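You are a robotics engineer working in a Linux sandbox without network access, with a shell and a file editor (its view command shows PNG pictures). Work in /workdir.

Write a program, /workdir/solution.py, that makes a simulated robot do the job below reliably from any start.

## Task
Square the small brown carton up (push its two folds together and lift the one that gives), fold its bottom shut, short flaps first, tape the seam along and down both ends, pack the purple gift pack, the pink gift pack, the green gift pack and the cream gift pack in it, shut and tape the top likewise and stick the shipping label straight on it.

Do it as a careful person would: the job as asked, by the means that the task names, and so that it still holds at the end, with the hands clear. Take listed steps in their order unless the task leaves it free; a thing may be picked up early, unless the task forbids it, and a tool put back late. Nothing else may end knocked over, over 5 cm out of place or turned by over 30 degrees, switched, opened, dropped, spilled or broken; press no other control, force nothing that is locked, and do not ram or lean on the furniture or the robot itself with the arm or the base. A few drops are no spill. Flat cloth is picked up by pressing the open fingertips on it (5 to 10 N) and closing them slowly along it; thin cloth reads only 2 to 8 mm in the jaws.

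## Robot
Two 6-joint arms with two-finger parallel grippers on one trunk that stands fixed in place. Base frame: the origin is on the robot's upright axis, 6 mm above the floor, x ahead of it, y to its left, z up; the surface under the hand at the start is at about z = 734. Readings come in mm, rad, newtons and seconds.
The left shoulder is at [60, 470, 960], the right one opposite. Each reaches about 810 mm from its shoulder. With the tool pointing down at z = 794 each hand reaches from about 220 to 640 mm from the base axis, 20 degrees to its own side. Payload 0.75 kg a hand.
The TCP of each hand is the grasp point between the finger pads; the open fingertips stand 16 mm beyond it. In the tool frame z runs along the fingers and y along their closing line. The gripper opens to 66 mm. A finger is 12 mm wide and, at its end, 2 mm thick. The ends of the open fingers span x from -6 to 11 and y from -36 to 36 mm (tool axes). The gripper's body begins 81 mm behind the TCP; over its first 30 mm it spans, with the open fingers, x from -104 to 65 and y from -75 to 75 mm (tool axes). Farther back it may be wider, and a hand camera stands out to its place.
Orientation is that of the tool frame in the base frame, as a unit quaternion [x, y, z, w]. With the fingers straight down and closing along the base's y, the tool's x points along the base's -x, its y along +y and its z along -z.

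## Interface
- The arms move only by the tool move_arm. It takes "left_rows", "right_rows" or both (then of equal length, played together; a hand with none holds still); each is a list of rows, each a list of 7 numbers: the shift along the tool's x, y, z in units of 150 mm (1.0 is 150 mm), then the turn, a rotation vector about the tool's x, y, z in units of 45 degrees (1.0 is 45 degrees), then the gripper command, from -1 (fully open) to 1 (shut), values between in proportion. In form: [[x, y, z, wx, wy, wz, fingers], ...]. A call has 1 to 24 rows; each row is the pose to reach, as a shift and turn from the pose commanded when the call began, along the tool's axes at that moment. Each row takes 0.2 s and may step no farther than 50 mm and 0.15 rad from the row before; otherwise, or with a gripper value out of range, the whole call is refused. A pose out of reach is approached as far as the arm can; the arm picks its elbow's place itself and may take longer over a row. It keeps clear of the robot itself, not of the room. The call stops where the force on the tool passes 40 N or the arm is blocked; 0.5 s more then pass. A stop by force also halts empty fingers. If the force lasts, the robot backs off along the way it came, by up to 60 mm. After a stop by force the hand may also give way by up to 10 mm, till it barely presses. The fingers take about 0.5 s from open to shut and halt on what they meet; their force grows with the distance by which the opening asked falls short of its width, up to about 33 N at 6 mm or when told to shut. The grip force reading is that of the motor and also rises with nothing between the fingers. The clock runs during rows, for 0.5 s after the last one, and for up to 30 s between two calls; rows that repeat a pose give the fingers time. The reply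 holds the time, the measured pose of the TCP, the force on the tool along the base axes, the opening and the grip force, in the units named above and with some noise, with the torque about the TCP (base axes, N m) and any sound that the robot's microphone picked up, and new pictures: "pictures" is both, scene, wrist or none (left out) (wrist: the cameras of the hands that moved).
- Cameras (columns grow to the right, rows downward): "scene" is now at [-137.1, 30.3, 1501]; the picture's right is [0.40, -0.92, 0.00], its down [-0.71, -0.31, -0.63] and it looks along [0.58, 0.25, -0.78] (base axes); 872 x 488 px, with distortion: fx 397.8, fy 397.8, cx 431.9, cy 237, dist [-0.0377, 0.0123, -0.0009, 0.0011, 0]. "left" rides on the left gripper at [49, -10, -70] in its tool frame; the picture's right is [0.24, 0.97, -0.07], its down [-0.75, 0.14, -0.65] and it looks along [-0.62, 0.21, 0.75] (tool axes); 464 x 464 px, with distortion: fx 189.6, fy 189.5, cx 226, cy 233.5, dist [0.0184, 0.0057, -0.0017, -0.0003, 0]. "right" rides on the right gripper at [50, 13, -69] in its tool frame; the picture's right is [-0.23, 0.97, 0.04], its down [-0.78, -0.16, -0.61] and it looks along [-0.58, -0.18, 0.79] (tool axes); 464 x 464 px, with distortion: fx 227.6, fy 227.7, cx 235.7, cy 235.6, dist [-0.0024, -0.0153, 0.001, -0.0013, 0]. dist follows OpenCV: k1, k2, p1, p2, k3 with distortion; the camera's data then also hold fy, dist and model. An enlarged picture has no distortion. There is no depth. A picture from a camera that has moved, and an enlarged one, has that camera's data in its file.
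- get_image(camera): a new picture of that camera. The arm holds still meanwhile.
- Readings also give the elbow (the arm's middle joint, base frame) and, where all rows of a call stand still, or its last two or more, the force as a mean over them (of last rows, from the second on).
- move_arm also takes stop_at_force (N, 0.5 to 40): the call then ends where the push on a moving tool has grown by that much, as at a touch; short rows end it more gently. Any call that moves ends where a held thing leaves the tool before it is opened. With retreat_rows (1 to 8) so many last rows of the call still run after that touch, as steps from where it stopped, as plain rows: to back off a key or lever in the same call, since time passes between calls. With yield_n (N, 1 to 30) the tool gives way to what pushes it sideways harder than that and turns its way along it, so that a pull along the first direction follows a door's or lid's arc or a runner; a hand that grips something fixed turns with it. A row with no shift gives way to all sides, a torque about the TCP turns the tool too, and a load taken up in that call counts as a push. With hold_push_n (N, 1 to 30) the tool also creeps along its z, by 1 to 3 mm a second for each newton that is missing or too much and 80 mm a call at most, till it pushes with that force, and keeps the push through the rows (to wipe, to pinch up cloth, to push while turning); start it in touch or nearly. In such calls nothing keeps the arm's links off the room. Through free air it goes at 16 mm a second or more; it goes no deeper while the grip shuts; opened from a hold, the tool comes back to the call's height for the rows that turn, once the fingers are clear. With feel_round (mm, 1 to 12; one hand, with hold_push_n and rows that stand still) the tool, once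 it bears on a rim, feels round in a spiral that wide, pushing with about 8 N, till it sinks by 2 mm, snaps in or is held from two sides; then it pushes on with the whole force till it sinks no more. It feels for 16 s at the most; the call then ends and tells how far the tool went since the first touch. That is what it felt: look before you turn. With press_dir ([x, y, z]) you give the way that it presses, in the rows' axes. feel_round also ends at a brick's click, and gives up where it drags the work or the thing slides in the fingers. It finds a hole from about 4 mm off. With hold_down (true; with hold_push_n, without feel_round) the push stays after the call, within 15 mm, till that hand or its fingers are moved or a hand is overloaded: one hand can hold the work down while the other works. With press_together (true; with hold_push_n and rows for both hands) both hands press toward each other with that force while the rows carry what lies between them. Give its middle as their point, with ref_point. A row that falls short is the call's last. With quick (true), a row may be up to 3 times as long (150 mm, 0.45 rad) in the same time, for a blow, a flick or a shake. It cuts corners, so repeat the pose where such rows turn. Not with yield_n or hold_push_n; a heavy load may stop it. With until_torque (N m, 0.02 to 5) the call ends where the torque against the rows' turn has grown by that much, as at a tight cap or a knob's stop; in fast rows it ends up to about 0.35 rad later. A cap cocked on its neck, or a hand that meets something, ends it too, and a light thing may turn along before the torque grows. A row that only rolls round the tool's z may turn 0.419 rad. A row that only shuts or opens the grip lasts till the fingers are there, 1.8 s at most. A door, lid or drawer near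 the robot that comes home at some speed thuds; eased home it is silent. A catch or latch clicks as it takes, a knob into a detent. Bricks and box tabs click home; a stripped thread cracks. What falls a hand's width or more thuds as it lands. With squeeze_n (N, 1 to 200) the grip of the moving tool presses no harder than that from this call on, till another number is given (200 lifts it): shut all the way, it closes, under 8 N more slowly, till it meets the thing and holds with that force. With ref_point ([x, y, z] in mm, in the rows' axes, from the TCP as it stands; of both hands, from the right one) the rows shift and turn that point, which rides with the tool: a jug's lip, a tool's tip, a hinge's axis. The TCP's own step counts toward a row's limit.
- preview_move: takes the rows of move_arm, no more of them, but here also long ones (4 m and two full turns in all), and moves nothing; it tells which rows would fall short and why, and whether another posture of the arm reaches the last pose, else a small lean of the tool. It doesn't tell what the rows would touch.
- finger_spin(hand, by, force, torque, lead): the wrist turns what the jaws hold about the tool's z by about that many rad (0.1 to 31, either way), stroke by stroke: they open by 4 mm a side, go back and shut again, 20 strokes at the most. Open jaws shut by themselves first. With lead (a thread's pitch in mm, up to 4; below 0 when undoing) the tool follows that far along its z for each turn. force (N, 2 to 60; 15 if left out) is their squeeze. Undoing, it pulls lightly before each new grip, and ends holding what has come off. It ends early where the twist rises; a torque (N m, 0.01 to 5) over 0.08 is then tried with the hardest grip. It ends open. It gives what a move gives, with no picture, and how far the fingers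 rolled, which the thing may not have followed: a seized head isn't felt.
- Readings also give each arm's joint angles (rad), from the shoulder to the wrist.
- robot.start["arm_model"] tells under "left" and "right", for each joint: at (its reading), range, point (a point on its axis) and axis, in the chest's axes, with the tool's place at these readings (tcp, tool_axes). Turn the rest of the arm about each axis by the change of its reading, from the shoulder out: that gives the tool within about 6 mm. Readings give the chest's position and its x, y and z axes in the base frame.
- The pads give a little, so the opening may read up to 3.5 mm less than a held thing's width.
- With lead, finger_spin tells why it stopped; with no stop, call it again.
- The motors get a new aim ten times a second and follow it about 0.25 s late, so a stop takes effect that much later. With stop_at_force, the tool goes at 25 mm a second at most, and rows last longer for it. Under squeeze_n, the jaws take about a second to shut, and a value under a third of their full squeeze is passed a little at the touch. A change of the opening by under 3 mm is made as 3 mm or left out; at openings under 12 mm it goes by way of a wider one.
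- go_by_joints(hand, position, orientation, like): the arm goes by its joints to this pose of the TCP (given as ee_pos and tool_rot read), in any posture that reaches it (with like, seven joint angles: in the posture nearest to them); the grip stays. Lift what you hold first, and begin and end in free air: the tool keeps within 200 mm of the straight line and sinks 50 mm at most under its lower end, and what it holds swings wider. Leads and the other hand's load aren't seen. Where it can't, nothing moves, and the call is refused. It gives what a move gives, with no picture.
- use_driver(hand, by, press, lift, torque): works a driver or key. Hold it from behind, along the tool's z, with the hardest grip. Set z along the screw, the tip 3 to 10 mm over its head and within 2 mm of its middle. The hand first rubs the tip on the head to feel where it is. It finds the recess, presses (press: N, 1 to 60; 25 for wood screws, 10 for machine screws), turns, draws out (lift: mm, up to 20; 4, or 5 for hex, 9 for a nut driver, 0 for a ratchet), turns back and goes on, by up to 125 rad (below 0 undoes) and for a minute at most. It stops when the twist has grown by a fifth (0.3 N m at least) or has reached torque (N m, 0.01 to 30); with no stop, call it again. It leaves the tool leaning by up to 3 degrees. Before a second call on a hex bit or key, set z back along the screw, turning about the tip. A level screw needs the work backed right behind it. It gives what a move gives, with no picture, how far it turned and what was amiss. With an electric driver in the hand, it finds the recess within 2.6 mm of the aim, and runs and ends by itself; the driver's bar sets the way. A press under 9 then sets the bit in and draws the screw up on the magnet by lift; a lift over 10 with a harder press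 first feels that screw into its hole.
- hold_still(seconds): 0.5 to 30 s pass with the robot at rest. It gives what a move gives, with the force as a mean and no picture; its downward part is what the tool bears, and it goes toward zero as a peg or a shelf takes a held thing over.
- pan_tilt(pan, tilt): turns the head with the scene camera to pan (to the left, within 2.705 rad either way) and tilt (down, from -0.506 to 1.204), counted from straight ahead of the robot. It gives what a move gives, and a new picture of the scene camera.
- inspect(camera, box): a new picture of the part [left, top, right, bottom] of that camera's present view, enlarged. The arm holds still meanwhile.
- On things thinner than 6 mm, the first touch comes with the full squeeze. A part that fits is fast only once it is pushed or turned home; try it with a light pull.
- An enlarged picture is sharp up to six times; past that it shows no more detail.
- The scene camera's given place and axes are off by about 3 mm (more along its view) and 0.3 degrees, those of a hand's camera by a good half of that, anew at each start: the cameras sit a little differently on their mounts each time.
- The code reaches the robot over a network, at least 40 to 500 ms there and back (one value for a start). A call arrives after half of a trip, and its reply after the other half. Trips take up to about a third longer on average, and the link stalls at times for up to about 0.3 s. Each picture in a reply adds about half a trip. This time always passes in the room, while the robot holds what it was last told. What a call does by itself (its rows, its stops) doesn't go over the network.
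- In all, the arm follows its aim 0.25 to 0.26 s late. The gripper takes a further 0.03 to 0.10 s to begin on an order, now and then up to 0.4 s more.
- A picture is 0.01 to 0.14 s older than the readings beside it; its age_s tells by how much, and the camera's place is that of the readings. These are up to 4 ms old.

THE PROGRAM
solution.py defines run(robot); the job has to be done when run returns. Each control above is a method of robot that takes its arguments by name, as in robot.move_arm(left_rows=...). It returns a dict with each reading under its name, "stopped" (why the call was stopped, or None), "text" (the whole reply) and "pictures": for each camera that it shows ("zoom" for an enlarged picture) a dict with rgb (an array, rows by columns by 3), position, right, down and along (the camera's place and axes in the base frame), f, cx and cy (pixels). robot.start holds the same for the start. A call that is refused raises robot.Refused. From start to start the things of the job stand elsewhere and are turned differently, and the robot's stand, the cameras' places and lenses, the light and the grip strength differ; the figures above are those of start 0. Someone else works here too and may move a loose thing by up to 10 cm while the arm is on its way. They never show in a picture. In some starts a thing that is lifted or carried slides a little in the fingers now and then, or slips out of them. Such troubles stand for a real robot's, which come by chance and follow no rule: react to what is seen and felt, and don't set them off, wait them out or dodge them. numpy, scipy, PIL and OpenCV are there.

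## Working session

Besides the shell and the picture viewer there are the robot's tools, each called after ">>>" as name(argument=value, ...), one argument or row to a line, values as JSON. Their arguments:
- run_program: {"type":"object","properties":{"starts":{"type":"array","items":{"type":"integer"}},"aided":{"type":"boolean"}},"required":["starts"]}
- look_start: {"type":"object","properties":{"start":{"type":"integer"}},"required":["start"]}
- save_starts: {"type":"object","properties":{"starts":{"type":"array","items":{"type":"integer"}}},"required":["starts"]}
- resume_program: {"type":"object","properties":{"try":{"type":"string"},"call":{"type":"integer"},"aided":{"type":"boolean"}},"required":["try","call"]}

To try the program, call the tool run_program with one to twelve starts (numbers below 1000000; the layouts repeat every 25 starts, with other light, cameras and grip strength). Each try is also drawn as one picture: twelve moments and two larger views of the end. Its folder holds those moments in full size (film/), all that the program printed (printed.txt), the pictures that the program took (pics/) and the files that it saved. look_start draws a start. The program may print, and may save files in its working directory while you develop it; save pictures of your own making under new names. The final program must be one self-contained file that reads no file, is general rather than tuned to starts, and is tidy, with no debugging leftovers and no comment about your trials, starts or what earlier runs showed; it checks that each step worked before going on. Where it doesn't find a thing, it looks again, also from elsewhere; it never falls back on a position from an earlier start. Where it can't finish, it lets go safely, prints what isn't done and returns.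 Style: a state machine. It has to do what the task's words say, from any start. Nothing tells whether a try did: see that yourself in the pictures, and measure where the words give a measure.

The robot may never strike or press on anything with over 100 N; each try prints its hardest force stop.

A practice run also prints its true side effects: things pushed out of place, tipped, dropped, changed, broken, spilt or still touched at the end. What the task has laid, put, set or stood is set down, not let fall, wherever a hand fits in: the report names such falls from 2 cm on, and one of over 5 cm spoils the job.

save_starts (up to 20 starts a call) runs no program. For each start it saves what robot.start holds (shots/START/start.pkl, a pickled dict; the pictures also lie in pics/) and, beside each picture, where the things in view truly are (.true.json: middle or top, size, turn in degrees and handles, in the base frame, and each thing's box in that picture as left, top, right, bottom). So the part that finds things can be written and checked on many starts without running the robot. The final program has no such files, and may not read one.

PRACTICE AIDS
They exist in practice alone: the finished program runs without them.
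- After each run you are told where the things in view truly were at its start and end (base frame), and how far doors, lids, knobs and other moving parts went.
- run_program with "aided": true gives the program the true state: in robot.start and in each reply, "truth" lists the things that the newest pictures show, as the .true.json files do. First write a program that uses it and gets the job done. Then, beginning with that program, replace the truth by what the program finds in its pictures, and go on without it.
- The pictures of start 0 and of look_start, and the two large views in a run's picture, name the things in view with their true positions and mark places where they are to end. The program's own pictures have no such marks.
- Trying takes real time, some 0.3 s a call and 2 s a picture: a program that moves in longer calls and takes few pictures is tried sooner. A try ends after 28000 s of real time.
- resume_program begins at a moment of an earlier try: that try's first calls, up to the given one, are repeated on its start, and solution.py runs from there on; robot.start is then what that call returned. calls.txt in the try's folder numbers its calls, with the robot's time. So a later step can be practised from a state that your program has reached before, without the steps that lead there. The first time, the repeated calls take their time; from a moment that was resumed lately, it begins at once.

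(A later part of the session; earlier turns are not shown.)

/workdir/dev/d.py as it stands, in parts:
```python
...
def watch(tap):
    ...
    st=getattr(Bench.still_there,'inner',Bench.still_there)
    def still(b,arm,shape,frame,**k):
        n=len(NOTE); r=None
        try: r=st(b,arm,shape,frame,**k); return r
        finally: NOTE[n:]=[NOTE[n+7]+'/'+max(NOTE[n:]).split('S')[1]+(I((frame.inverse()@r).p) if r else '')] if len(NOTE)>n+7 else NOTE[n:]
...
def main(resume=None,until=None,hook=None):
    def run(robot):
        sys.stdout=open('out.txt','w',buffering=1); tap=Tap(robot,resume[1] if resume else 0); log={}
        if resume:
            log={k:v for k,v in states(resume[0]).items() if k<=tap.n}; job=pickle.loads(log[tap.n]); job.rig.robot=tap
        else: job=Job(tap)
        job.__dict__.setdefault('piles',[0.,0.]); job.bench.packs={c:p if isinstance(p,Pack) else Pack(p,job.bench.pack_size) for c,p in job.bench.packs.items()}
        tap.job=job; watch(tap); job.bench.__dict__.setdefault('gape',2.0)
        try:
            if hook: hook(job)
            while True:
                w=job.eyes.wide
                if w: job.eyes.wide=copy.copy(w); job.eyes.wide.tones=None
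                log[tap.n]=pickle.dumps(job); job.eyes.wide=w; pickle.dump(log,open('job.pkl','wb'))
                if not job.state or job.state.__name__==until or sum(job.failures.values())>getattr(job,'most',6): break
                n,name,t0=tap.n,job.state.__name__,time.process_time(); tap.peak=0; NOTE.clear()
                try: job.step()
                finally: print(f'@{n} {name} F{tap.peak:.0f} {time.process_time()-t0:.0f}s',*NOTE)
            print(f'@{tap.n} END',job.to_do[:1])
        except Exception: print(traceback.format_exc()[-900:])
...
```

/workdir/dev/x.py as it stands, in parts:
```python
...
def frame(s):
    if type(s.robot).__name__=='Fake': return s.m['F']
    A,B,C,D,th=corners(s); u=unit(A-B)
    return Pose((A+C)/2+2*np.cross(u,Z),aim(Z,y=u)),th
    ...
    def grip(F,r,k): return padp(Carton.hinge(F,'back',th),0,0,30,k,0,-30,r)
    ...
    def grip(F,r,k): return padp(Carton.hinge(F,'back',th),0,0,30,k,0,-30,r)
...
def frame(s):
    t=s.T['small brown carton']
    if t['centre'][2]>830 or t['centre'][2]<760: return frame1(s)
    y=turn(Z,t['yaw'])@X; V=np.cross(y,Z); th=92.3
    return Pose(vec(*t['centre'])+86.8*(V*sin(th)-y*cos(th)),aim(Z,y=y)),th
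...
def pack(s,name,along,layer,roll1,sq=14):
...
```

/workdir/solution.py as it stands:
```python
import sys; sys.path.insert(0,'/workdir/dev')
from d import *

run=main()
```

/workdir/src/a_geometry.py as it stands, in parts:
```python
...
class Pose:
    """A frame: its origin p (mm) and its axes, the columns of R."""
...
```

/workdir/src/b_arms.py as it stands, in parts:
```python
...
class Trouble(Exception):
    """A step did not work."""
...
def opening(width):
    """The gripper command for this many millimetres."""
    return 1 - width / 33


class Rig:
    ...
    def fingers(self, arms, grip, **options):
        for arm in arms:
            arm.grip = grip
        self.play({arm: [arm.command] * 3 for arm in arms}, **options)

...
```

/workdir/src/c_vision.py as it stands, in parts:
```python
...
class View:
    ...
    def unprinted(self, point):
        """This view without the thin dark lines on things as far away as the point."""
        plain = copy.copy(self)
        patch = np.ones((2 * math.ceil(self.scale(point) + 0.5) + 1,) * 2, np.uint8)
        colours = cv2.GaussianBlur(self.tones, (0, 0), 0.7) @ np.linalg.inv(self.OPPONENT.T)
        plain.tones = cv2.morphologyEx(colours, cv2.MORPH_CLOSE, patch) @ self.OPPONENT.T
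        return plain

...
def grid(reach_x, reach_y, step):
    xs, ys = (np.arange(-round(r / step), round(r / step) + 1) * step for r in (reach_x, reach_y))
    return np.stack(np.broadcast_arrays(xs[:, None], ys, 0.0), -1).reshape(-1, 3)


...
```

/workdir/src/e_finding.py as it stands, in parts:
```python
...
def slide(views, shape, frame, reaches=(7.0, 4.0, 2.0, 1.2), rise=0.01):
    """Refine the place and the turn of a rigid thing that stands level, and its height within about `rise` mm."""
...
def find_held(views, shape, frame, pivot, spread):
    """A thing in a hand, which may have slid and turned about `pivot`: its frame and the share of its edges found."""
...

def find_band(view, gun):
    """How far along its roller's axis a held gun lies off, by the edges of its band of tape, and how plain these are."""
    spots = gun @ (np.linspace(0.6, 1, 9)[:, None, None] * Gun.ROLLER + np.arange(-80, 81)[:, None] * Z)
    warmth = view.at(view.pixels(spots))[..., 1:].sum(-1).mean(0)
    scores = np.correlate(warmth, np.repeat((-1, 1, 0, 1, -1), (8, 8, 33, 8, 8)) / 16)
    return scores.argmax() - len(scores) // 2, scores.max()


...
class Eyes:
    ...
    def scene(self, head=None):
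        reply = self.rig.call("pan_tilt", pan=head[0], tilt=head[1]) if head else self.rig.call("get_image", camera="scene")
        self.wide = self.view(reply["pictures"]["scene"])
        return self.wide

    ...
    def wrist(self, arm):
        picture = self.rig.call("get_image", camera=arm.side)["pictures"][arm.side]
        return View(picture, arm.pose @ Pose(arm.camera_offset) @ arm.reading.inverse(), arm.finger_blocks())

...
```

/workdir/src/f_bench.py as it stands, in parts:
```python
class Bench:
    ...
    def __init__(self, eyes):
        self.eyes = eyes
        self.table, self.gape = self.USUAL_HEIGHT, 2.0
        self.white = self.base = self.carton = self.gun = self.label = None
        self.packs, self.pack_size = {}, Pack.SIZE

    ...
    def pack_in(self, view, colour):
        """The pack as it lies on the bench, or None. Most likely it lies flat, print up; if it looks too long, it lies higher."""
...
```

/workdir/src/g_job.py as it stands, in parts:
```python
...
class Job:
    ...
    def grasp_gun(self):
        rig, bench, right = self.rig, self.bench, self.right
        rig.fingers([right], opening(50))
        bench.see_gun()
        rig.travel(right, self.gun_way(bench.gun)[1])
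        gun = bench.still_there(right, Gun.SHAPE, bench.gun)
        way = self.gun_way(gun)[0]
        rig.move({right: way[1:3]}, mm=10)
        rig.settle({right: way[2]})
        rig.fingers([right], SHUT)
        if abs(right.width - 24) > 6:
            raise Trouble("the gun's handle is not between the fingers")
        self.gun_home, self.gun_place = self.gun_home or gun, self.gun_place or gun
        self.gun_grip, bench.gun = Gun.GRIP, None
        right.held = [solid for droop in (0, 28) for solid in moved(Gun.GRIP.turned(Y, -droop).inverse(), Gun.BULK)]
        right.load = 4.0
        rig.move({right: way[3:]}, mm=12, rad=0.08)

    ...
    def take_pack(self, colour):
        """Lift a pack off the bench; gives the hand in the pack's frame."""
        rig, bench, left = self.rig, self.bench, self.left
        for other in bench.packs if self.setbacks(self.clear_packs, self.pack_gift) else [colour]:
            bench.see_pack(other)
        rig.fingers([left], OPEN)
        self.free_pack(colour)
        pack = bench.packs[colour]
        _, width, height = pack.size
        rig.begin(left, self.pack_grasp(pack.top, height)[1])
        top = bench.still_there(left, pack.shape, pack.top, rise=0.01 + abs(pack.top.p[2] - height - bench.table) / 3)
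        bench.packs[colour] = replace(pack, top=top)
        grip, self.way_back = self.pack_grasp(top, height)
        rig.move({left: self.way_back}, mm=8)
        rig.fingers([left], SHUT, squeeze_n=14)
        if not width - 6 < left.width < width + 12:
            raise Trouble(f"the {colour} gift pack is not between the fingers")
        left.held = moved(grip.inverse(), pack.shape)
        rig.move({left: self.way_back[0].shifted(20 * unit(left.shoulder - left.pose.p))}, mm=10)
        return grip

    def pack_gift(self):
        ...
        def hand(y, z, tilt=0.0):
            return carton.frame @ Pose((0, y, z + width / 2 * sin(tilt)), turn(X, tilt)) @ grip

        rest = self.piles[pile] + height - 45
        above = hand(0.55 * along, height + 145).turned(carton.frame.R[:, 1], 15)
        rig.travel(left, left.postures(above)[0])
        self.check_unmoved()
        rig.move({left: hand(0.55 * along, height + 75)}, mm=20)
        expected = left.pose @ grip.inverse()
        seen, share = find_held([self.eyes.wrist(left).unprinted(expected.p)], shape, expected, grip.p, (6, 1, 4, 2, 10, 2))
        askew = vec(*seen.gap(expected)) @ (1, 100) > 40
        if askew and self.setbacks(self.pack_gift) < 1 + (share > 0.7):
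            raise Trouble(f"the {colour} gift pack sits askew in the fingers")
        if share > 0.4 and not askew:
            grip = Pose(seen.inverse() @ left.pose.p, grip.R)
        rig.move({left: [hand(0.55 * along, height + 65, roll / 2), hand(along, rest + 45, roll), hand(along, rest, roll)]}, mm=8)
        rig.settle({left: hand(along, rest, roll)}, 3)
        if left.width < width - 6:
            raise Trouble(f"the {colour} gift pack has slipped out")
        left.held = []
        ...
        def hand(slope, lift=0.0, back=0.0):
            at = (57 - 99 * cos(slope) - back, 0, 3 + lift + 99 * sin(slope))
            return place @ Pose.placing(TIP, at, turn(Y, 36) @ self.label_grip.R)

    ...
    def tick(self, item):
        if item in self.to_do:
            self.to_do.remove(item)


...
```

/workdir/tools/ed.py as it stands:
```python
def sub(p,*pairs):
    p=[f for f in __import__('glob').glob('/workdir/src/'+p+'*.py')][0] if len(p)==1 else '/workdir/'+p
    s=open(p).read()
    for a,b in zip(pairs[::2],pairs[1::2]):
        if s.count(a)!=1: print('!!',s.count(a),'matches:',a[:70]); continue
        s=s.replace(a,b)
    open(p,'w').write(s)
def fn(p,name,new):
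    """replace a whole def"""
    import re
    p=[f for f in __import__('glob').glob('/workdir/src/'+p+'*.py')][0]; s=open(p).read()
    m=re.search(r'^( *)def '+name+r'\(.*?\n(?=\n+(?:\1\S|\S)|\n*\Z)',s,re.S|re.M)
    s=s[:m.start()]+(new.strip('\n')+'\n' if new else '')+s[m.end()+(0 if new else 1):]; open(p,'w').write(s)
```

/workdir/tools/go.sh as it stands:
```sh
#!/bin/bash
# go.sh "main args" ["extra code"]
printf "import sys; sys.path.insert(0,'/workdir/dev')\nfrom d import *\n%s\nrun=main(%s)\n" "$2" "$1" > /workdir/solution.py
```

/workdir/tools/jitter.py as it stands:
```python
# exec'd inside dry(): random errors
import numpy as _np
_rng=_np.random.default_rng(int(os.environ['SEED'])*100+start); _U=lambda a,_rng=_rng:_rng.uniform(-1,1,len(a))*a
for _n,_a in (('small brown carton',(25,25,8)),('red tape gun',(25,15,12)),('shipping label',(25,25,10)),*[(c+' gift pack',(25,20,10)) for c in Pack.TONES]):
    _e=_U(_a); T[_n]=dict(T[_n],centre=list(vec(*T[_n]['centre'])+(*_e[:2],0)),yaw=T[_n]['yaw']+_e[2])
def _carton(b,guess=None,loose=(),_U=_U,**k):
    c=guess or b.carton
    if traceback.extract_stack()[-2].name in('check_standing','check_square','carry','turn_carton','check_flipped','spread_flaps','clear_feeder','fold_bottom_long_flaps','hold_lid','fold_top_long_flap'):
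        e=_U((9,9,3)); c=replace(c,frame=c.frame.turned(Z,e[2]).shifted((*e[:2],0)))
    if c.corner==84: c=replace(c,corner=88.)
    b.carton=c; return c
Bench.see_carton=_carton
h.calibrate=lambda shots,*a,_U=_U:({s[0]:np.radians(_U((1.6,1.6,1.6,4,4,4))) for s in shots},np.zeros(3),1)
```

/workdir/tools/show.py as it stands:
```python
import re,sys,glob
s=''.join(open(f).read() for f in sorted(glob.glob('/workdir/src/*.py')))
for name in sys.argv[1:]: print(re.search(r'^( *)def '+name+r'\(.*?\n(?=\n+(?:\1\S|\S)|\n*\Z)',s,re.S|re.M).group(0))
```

```bash
cd /workdir/tools && python3 - <<'E'
from ed import *
fn('f','still_there','''
    def still_there(self, arm, shape, frame, rise=0.01, slack=25):
        """Where the hand's own camera sees a thing that should lie at `frame`; a long way off, a second picture has to agree.

        If the head has seen it there again after a doubt, it is not looked for elsewhere."""
        view = self.eyes.wrist(arm).unprinted(frame.p)
        confirmed = self.doubted and self.doubted.gap(frame)[0] < 4
        tries = [slide([view], shape, frame @ Pose(by), (14, 10, 7, 4, 2, 2), rise) for by in ([(0, 0, 0)] if confirmed else grid(100, 20, 20))]
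        found, share = max(tries, key=lambda t: t[1] - min(0.14, 0.006 * t[0].gap(frame)[0]))
        if share < 0.4 or found.gap(frame)[0] > slack:
            self.doubted = frame
            raise Trouble("a thing is no longer where it was")
        return self.still_there(arm, shape, found, rise, 6) if found.gap(frame)[0] > 12 else found
''')
sub('f',"self.white = self.base = self.carton = self.gun = self.label = None","self.white = self.base = self.carton = self.gun = self.label = self.doubted = None")
sub('e','''def find_band(view, gun):''','''def find_held_pack(view, shape, frame, pivot):
    """A pack in a hand, which may hold it far from the intended place: its frame and the share of its edges found."""
    views = [view.unprinted(frame @ (60 * X))]
    found = [find_held(views, shape, frame @ Pose(x * X), pivot - x * X, (3, 1, 4, 2, 10, 2)) for x in range(-60, 61, 6)]
    return max(found, key=lambda f: f[1] - vec(*f[0].gap(frame)) @ (0.003, 0.3))


def find_band(view, gun):''')
sub('g',"rise=0.01 + abs(pack.top.p[2]","rise=2 + abs(pack.top.p[2]",
'''        seen, share = find_held([self.eyes.wrist(left).unprinted(expected.p)], shape, expected, grip.p, (6, 1, 4, 2, 10, 2))
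        askew = vec(*seen.gap(expected)) @ (1, 100) > 40
''','''        seen, share = find_held_pack(self.eyes.wrist(left), shape, expected, grip.p)
        askew = vec(*seen.gap(expected)) @ (1, 100) > 32
''')
E
cd .. && python3 tools/show.py pack_gift lay_back; grep -h "askew in the fingers\|slipped out\|does not lie" runs/1[2-4]*/out.txt | sort | uniq -c; grep -l "slipped out" runs/1*/out.txt
```

```text
    def pack_gift(self):
        """Take the next pack and lay it in the carton."""
        rig, bench, left = self.rig, self.bench, self.left
        colour = next(c for c in self.SLOTS if c in bench.packs)
        along, pile, roll = self.SLOTS[colour]
        carton = bench.see_carton()
        grip = self.take_pack(colour)
        shape, (_, width, height) = bench.packs[colour].shape, bench.packs[colour].size

        def hand(y, z, tilt=0.0):
            return carton.frame @ Pose((0, y, z + width / 2 * sin(tilt)), turn(X, tilt)) @ grip

        rest = self.piles[pile] + height - 45
        above = hand(0.55 * along, height + 145).turned(carton.frame.R[:, 1], 15)
        rig.travel(left, left.postures(above)[0])
        self.check_unmoved()
        rig.move({left: hand(0.55 * along, height + 75)}, mm=20)
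        expected = left.pose @ grip.inverse()
        seen, share = find_held_pack(self.eyes.wrist(left), shape, expected, grip.p)
        askew = vec(*seen.gap(expected)) @ (1, 100) > 32
        if askew and self.setbacks(self.pack_gift) < 1 + (share > 0.7):
            raise Trouble(f"the {colour} gift pack sits askew in the fingers")
        if share > 0.4 and not askew:
            grip = Pose(seen.inverse() @ left.pose.p, grip.R)
        rig.move({left: [hand(0.55 * along, height + 65, roll / 2), hand(along, rest + 45, roll), hand(along, rest, roll)]}, mm=8)
        rig.settle({left: hand(along, rest, roll)}, 3)
        if left.width < width - 6:
            raise Trouble(f"the {colour} gift pack has slipped out")
        left.held = []
        rig.fingers([left], max(OPEN, opening(left.width + 9)))
        rig.move({left: [hand(along, rest + 45, roll), hand(0.55 * along, height + 100)]}, mm=15)
        laid = carton.frame @ Pose((0, along, rest))
        share = slide([self.eyes.wrist(left).unprinted(laid.p)], shape, laid, (12, 7, 4, 3))[1]
        rig.move({left: above})
        rig.park(left)
        if share < 0.3 and bench.pack_in(self.eyes.scene(), colour):
            raise Trouble(f"the {colour} gift pack does not lie in the carton")
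        del bench.packs[colour]
        self.piles[pile] += height
        self.tick(f"pack the {colour} gift pack")
        return self.pack_gift if bench.packs else self.fold_top_short_flaps

    def lay_back(self, arm):
        if arm.pose.gap(self.bench.carton.frame)[0] < 140:
            self.rig.move({arm: arm.pose.shifted(Z * (self.bench.table + 220 - arm.pose.p[2]))}, mm=15)
        self.rig.move({arm: self.rig.begin(arm, self.way_back)}, mm=8)

      5 pack_gift: the cream gift pack sits askew in the fingers
      1 pack_gift: the pink gift pack sits askew in the fingers
```

```bash
cd /workdir/tools && python3 - <<'E'
from ed import *
sub('g',"        colour = next(c for c in self.SLOTS if c in bench.packs)\n        along, pile","        colour = self.next_pack()\n        along, pile",
"< 1 + (share > 0.7):","< 1 + 2 * (share > 0.7):",
'''        left.held = []
        rig.fingers([left], max(OPEN, opening(left.width + 9)))''','''        left.held, self.again = [], self.check_packed
        rig.fingers([left], max(OPEN, opening(left.width + 9)))''',
'''        if share < 0.3 and bench.pack_in(self.eyes.scene(), colour):
            raise Trouble(f"the {colour} gift pack does not lie in the carton")
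        del bench.packs[colour]
        self.piles[pile] += height
        self.tick(f"pack the {colour} gift pack")
        return self.pack_gift if bench.packs else self.fold_top_short_flaps
''','''        return self.count_packed if share > 0.3 else self.check_packed

    def check_packed(self):
        """A pack that was let go in the carton, but not seen lying there, may have come out again with the hand."""
        self.again = self.pack_gift
        if self.bench.pack_in(self.eyes.scene(), self.next_pack()):
            raise Trouble(f"the {self.next_pack()} gift pack does not lie in the carton")
        return self.count_packed

    def count_packed(self):
        colour = self.next_pack()
        self.piles[self.SLOTS[colour][1]] += self.bench.packs.pop(colour).size[2]
        self.tick(f"pack the {colour} gift pack")
        return self.pack_gift if self.bench.packs else self.fold_top_short_flaps

    def next_pack(self):
        return next(colour for colour in self.SLOTS if colour in self.bench.packs)
''')
E
cd .. && cat tools/dryall.sh; grep -n "find_held\|still_there" tools/dry2.py tools/drymore.py
```

```text
#!/bin/bash
cd /workdir; export OMP_NUM_THREADS=1 OPENBLAS_NUM_THREADS=1
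(python3 tools/dry2.py 0 1 2 3 4 5 6 7 8 9 10 11 12 > /tmp/d1.txt 2>&1 & python3 tools/dry2.py 13 14 15 16 17 43 44 45 46 47 48 49 > /tmp/d2.txt 2>&1; wait); cat /tmp/d1.txt /tmp/d2.txt | sed -E 's/ [a-z_]+\/[lr]\/swing:| gz[^ ]*| lay_tape.r.plat[^ ]*| take_label.r.feed[^ ]*//g'
tools/dry2.py:43:    h.find_carton=lambda v,g,*a:(g,len(g.tape)+3*bool(g.lower)); h.find_band=lambda *a:(0,1); h.label_stands_out=lambda *a:0; h.find_stuck_label=lambda v,p:(p,1); h.find_tape=lambda v,f,p:np.ones((3,2),bool); View.unprinted=lambda v,p:v; h.slide=lambda v,s,f,*a:(f,1); h.find_held=lambda v,s,f,*a:(f,1); h.calibrate=lambda *a:({},np.zeros(3),1); h.camera_offset=lambda *a:np.zeros(3)
```

```bash
cd /workdir && sed -i "s/job.bench.__dict__.setdefault('gape',2.0)/&; job.bench.__dict__.setdefault('doubted',None)/" dev/d.py && python3 tools/dry2.py 3 14 | cut -c1-400 && tools/go.sh "resume=('145_start1003',301),until='fold_top_long_flap',hook=hk" "
def hk(job):
    job.failures.clear(); job.most=9
    f=Bench.still_there; n=[0]
    def g(b,arm,shape,frame,**k):
        r=f(b,arm,shape,frame,**k); n[0]+=1
        return r@Pose({1:38,3:-38,5:20,6:-20}.get(n[0],0)*X)
    Bench.still_there=g
" && sed -i 's/def still(b,arm,shape,frame,\*\*k)/def still(b,arm,shape,frame,*a,**k)/; s/r=st(b,arm,shape,frame,\*\*k)/r=st(b,arm,shape,frame,*a,**k)/' dev/d.py && sed -i 's/def g(b,arm,shape,frame,\*\*k):/def g(b,arm,shape,frame,*a,**k):\n        if a: return f(b,arm,shape,frame,*a)/' solution.py && cat solution.py && sync
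```

```text
3 360 at/[380,90,0]/:17 take_gun/r/swing: gz/tak/:0.59 gz/lay/:0.03 gz/put/:0.6 check_gun_back/r/swing: at/[395,-25,65]/:48 flip_carton/l/swing: flip_carton/r/swing: check_flipped/l/swing: check_flipped/r/swing: lay_tape/r/plat[618]:-17 lay_tape/r/plat[620]:-14 take_label/r/feed[883]:-36 lab/[20,0,-1]/:
14 371 at/[380,90,0]/:28 at/[550,460,-90]/:26 take_gun/r/swing: gz/tak/:0.59 gz/lay/:0.03 gz/put/:0.6 check_gun_back/r/swing: at/[395,-25,65]/:45 flip_carton/l/swing: flip_carton/r/swing: check_flipped/l/swing: check_flipped/r/swing: lay_tape/r/plat[615]:3 lay_tape/r/plat[618]:-26 lay_tape/r/plat[620]:-24 take_label/r/feed[883]:-36 lab/[20,0,-1]/:
import sys; sys.path.insert(0,'/workdir/dev')
from d import *

def hk(job):
    job.failures.clear(); job.most=9
    f=Bench.still_there; n=[0]
    def g(b,arm,shape,frame,*a,**k):
        if a: return f(b,arm,shape,frame,*a)
        r=f(b,arm,shape,frame,**k); n[0]+=1
        return r@Pose({1:38,3:-38,5:20,6:-20}.get(n[0],0)*X)
    Bench.still_there=g

run=main(resume=('145_start1003',301),until='fold_top_long_flap',hook=hk)
```

>>> resume_program(
  try="145_start1003",
  call=301,
)

```text
start 1003: the program ran to its end; ended at 970 s after 131 calls; force stops 0; side effects: order carton right top is still touched; picture: runs/146_start1003/film.png
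truly, at the start (base frame, mm): small brown carton middle [440.0, 53.0, 743.0], turned -102.0 degrees; purple gift pack middle [334.0, 389.0, 758.0], turned -87.0 degrees; small brown carton inside top [396.0, 62.0, 830.0], turned -102.0 degrees; pink gift pack middle [662.0, 220.0, 758.0], turned -79.0 degrees; green gift pack middle [549.0, 341.0, 758.0], turned -75.0 degrees; cream gift pack middle [423.0, 346.0, 758.0], turned -83.0 degrees; shipping label middle [712.0, -182.0, 817.0], turned -95.0 degrees; small brown carton left bottom flap middle [359.0, 106.0, 750.0], turned to 0.0 degrees (shut 90.0, open 0.0); small brown carton back bottom flap middle [314.0, -94.0, 753.0], turned to 0.0 degrees (shut 90.0, open 0.0); small brown carton front bottom flap middle [348.0, 72.0, 743.0], turned to 0.0 degrees (shut 90.0, open 0.0); small brown carton left wall middle [447.0, 88.0, 750.0], turned to 2.0 degrees (shut 90.0, open 0.0); small brown carton back wall middle [405.0, -113.0, 753.0], turned to 178.0 degrees (shut 90.0, open 0.0); small brown carton left top flap middle [535.0, 69.0, 750.0], turned to 0.0 degrees (shut 90.0, open 0.0); small brown carton back top flap middle [497.0, -132.0, 753.0], turned to 0.0 degrees (shut 90.0, open 0.0); small brown carton front top flap middle [532.0, 34.0, 743.0], turned to 0.0 degrees (shut 90.0, open 0.0)
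truly, at the end (base frame, mm): small brown carton middle [356.0, -65.0, 794.0], turned 157.0 degrees; purple gift pack middle [333.0, 39.0, 765.0], turned -111.0 degrees; small brown carton inside top [390.0, 15.0, 749.0], turned 157.0 degrees; pink gift pack middle [391.0, 22.0, 761.0], turned -115.0 degrees; green gift pack middle [327.0, 49.0, 797.0], turned -113.0 degrees; cream gift pack middle [385.0, 22.0, 794.0], turned -112.0 degrees; shipping label middle [712.0, -182.0, 817.0], turned -95.0 degrees; small brown carton right top flap middle [313.0, 48.0, 827.0], turned to 107.8 degrees (shut 90.0, open 0.0); small brown carton back wall middle [419.0, 97.0, 794.0], turned to 91.6 degrees (shut 90.0, open 0.0); small brown carton right wall middle [275.0, 63.0, 794.0], turned to 88.4 degrees (shut 90.0, open 0.0); small brown carton right bottom flap middle [315.0, 48.0, 747.0], turned to 89.8 degrees (shut 90.0, open 0.0); small brown carton back bottom flap middle [402.0, 57.0, 743.0], turned to 90.1 degrees (shut 90.0, open 0.0); small brown carton back top flap middle [427.0, 115.0, 883.0], turned to -27.7 degrees (shut 90.0, open 0.0); small brown carton front top flap middle [348.0, -83.0, 883.0], turned to -27.9 degrees (shut 90.0, open 0.0); small brown carton front bottom flap middle [373.0, -25.0, 743.0], turned to 90.1 degrees (shut 90.0, open 0.0); small brown carton left top flap middle [460.0, -16.0, 844.0], turned to 85.5 degrees (shut 90.0, open 0.0)
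truly, parts that move: small brown carton left bottom flap turns from 90 (shut) to 0 (open) degrees: 0 at the start, -2.1 to 162.5 on the way, 90.5 at the end; small brown carton back bottom flap turns from 90 (shut) to 0 (open) degrees: 0 at the start, 0 to 90.3 on the way, 90.1 at the end; small brown carton front bottom flap turns from 90 (shut) to 0 (open) degrees: 0 at the start, 0 to 90.5 on the way, 90.1 at the end; small brown carton left wall turns from 90 (shut) to 0 (open) degrees: 2 at the start, 2 to 133.2 on the way, 88.4 at the end; small brown carton back wall turns from 90 (shut) to 0 (open) degrees: 178 at the start, 46.8 to 178 on the way, 91.6 at the end; small brown carton left top flap turns from 90 (shut) to 0 (open) degrees: 0 at the start, 0 to 161 on the way, 85.5 at the end; small brown carton back top flap turns from 90 (shut) to 0 (open) degrees: 0 at the start, -44.5 to 1.3 on the way, -27.7 at the end; small brown carton front top flap turns from 90 (shut) to 0 (open) degrees: 0 at the start, -44.5 to 2.7 on the way, -27.9 at the end
```

```bash
cd /workdir && cp -r src old/src_147 && sync && wc -l src/*.py && cat runs/146_start1003/out.txt | tail -80
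```

```text
   173 src/a_geometry.py
   296 src/b_arms.py
   198 src/c_vision.py
   125 src/d_things.py
   297 src/e_finding.py
   138 src/f_bench.py
   934 src/g_job.py
  2161 total
pack_gift: the pink gift pack sits askew in the fingers
@301 pack_gift F15 2s #302C0.73 [383,12,795] yaw64.6 th92.1 [-1,1,-30,-28] #303p0.27 #307S0.48/0.75[-4,0,-4] #312C0.75 [384,11,795] yaw64.5 th91.9 [-1,2,-30,-28] #314H0.46[-7,0,3][3,-13,0] #314H0.33[6,0,-2][0,-9,0] #314H0.28[5,0,-2][1,-9,0] #314H0.37[6,0,-3][1,-8,0] #314H0.38[1,0,-4][0,-8,0] #314H0.38[-3,-1,-3][-1,-8,0] #314H0.48[-4,-1,-4][0,-7,0] #314H0.47[-9,-1,-5][-1,-7,-1] #314H0.43[-9,-1,-5][-1,-6,-1] #314H0.66[8,-1,-2][-1,-3,-1] #314H0.66[8,-1,-2][-2,-2,0] #314H0.66[5,-1,-2][-1,-2,-1] #314H0.61[2,-1,-2][0,-2,-1] #314H0.68[-4,-1,-2][0,-2,-1] #314H0.74[6,-1,-1][1,-1,-1] #314H0.74[3,-1,-1][0,-1,-1] #314H0.74[-3,-1,-2][0,-1,-1] #314H0.66[-6,-1,-2][0,-1,-1] #314H0.67[-8,-1,-1][0,-1,-1] #314H0.63[-9,-1,-1][0,0,-1] #314H0.59[-7,-1,-2][-1,-1,-1]
@321 pack_gift F18 3s #322C0.71 [391,17,795] yaw68.0 th91.9 [-1,1,-30,-28] #323p0.27 #325p0.35 #327p0.44 #331S0.63/0.83[-3,0,-3] #336C0.74 [391,16,795] yaw67.9 th91.9 [-1,2,-30,-28] #338H0.42[9,-1,-5][-1,-10,4] #338H0.40[6,0,-1][-1,-11,2] #338H0.49[5,0,-2][1,-10,5] #338H0.45[-3,0,-3][1,-11,4] #338H0.47[-4,0,-4][-1,-10,4] #338H0.45[-8,0,-3][0,-11,2] #338H0.58[5,1,-1][0,-7,3] #338H0.74[7,-2,-7][0,0,-1] #338H0.74[3,-2,-7][1,0,-1] #338H0.73[4,-2,-7][1,0,-1] #338H0.73[-2,-2,-7][1,0,-1] #338H0.73[-7,-2,-6][1,1,-1] #338H0.73[-11,-1,-6][1,1,-1] #338H0.56[-10,0,-4][1,4,-3] #338H0.45[-10,0,-2][0,6,-3] #338H0.30[-8,0,1][0,9,-2] #338H0.58[-7,-2,-7][0,1,-1] #338H0.58[-7,-1,-6][0,1,-2] #338H0.55[-7,-1,-6][0,1,-2] #338H0.54[-7,-1,-6][0,1,-2] #338H0.52[-7,-1,-5][0,3,-3] #344S0.77
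@347 count_packed F0 0s
pack_gift: the green gift pack sits askew in the fingers
@347 pack_gift F11 2s #348C0.72 [391,17,795] yaw67.9 th92.0 [-1,2,-30,-27] #349p0.34 #353S0.47/0.78[-2,1,-3] #358C0.65 [391,17,795] yaw67.9 th91.9 [-1,2,-30,-27] #360H0.67[9,-1,3][0,1,1] #360H0.71[3,-1,3][-1,1,0] #360H0.86[9,0,3][0,3,0] #360H0.86[3,-1,3][0,3,0] #360H0.86[-3,0,4][0,3,0] #360H0.86[-9,0,4][0,3,0] #360H0.61[-4,-1,4][0,4,0] #360H0.61[-10,-1,5][0,4,0] #360H0.52[-4,0,2][0,10,2] #360H0.34[2,-1,1][0,16,-1] #360H0.40[-3,-1,2][0,17,-1] #360H0.61[2,-1,3][0,3,0] #360H0.65[-6,0,4][0,2,0] #360H0.60[-6,0,4][0,3,0] #360H0.62[-7,0,4][0,2,0] #360H0.38[3,0,1][0,32,1] #360H0.52[0,0,3][0,2,0] #360H0.54[3,-1,3][0,1,0] #360H0.55[1,0,3][0,1,0] #360H0.55[-5,0,3][0,1,0] #360H0.46[-6,0,3][0,1,0]
@368 pack_gift F11 3s #369C0.70 [391,16,795] yaw68.0 th91.8 [-1,2,-30,-27] #370p0.36 #372p0.44 #376S0.49/0.78[-2,1,-3] #381C0.68 [391,16,795] yaw67.9 th91.9 [-1,2,-30,-27] #383H0.39[-7,-1,3][0,-10,0] #383H0.43[7,-1,2][1,-6,-2] #383H0.36[4,-1,2][1,-6,-2] #383H0.50[5,-1,1][0,-5,-2] #383H0.49[1,-1,1][0,-5,-1] #383H0.45[-6,-1,1][0,-5,-2] #383H0.47[-7,-1,1][0,-4,-1] #383H0.55[-6,-1,2][-1,-3,-1] #383H0.66[-3,-2,3][-1,-1,-1] #383H0.71[-4,-2,3][-1,0,0] #383H0.76[-7,-2,4][1,0,0] #383H0.71[-8,-2,4][0,0,0] #383H0.71[-11,-2,4][0,1,0] #383H0.43[-9,-2,3][0,8,2] #383H0.44[-8,-1,5][0,10,-1] #383H0.49[6,-2,2][-1,-3,-1] #383H0.49[0,-2,2][-1,-2,-1] #383H0.52[3,-1,1][0,-4,-1] #383H0.52[-3,-1,0][0,-4,-1] #383H0.55[-6,-2,2][-1,-2,-1] #383H0.45[-7,-1,1][0,-3,-1] #389S0.83
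@391 count_packed F0 0s
@391 pack_gift F15 2s #392C0.73 [390,16,796] yaw68.0 th91.9 [-1,2,-30,-27] #393p0.43 #397S0.49/0.78[-2,1,-2] #402C0.69 [390,16,796] yaw67.9 th91.7 [-1,2,-30,-27] #404H0.39[-9,0,-2][0,-18,0] #404H0.40[-3,-1,-1][0,-17,-1] #404H0.37[-2,1,-1][0,-16,-1] #404H0.42[-4,0,0][1,-17,-1] #404H0.41[-1,1,-3][1,-13,-3] #404H0.34[6,0,-2][0,-11,2] #404H0.58[3,-1,1][0,0,1] #404H0.57[9,0,-2][0,-8,-2] #404H0.56[3,-1,1][0,0,1] #404H0.63[6,0,-1][0,-6,-1] #404H0.63[3,0,-1][0,-5,-1] #404H0.78[8,0,1][0,-1,0] #404H0.78[2,-1,1][0,-1,0] #404H0.78[-3,-1,0][0,-1,1] #404H0.76[-6,-1,1][0,0,1] #404H0.76[-11,-1,2][0,1,1] #404H0.68[-12,0,3][1,3,0] #404H0.55[6,-1,1][0,-1,0] #404H0.55[0,-1,1][0,-1,0] #404H0.51[0,0,1][0,0,0] #404H0.51[-6,0,1][0,0,0] #410S0.73
@413 count_packed F0 0s
@413 fold_top_short_flaps F18 1s #414C0.68 [390,16,796] yaw68.0 th91.7 [1,2,-30,-27] #427C0.66 [389,15,796] yaw67.4 th91.5 [103,87,-30,-28]
@432 END ['shut and tape its top']
```

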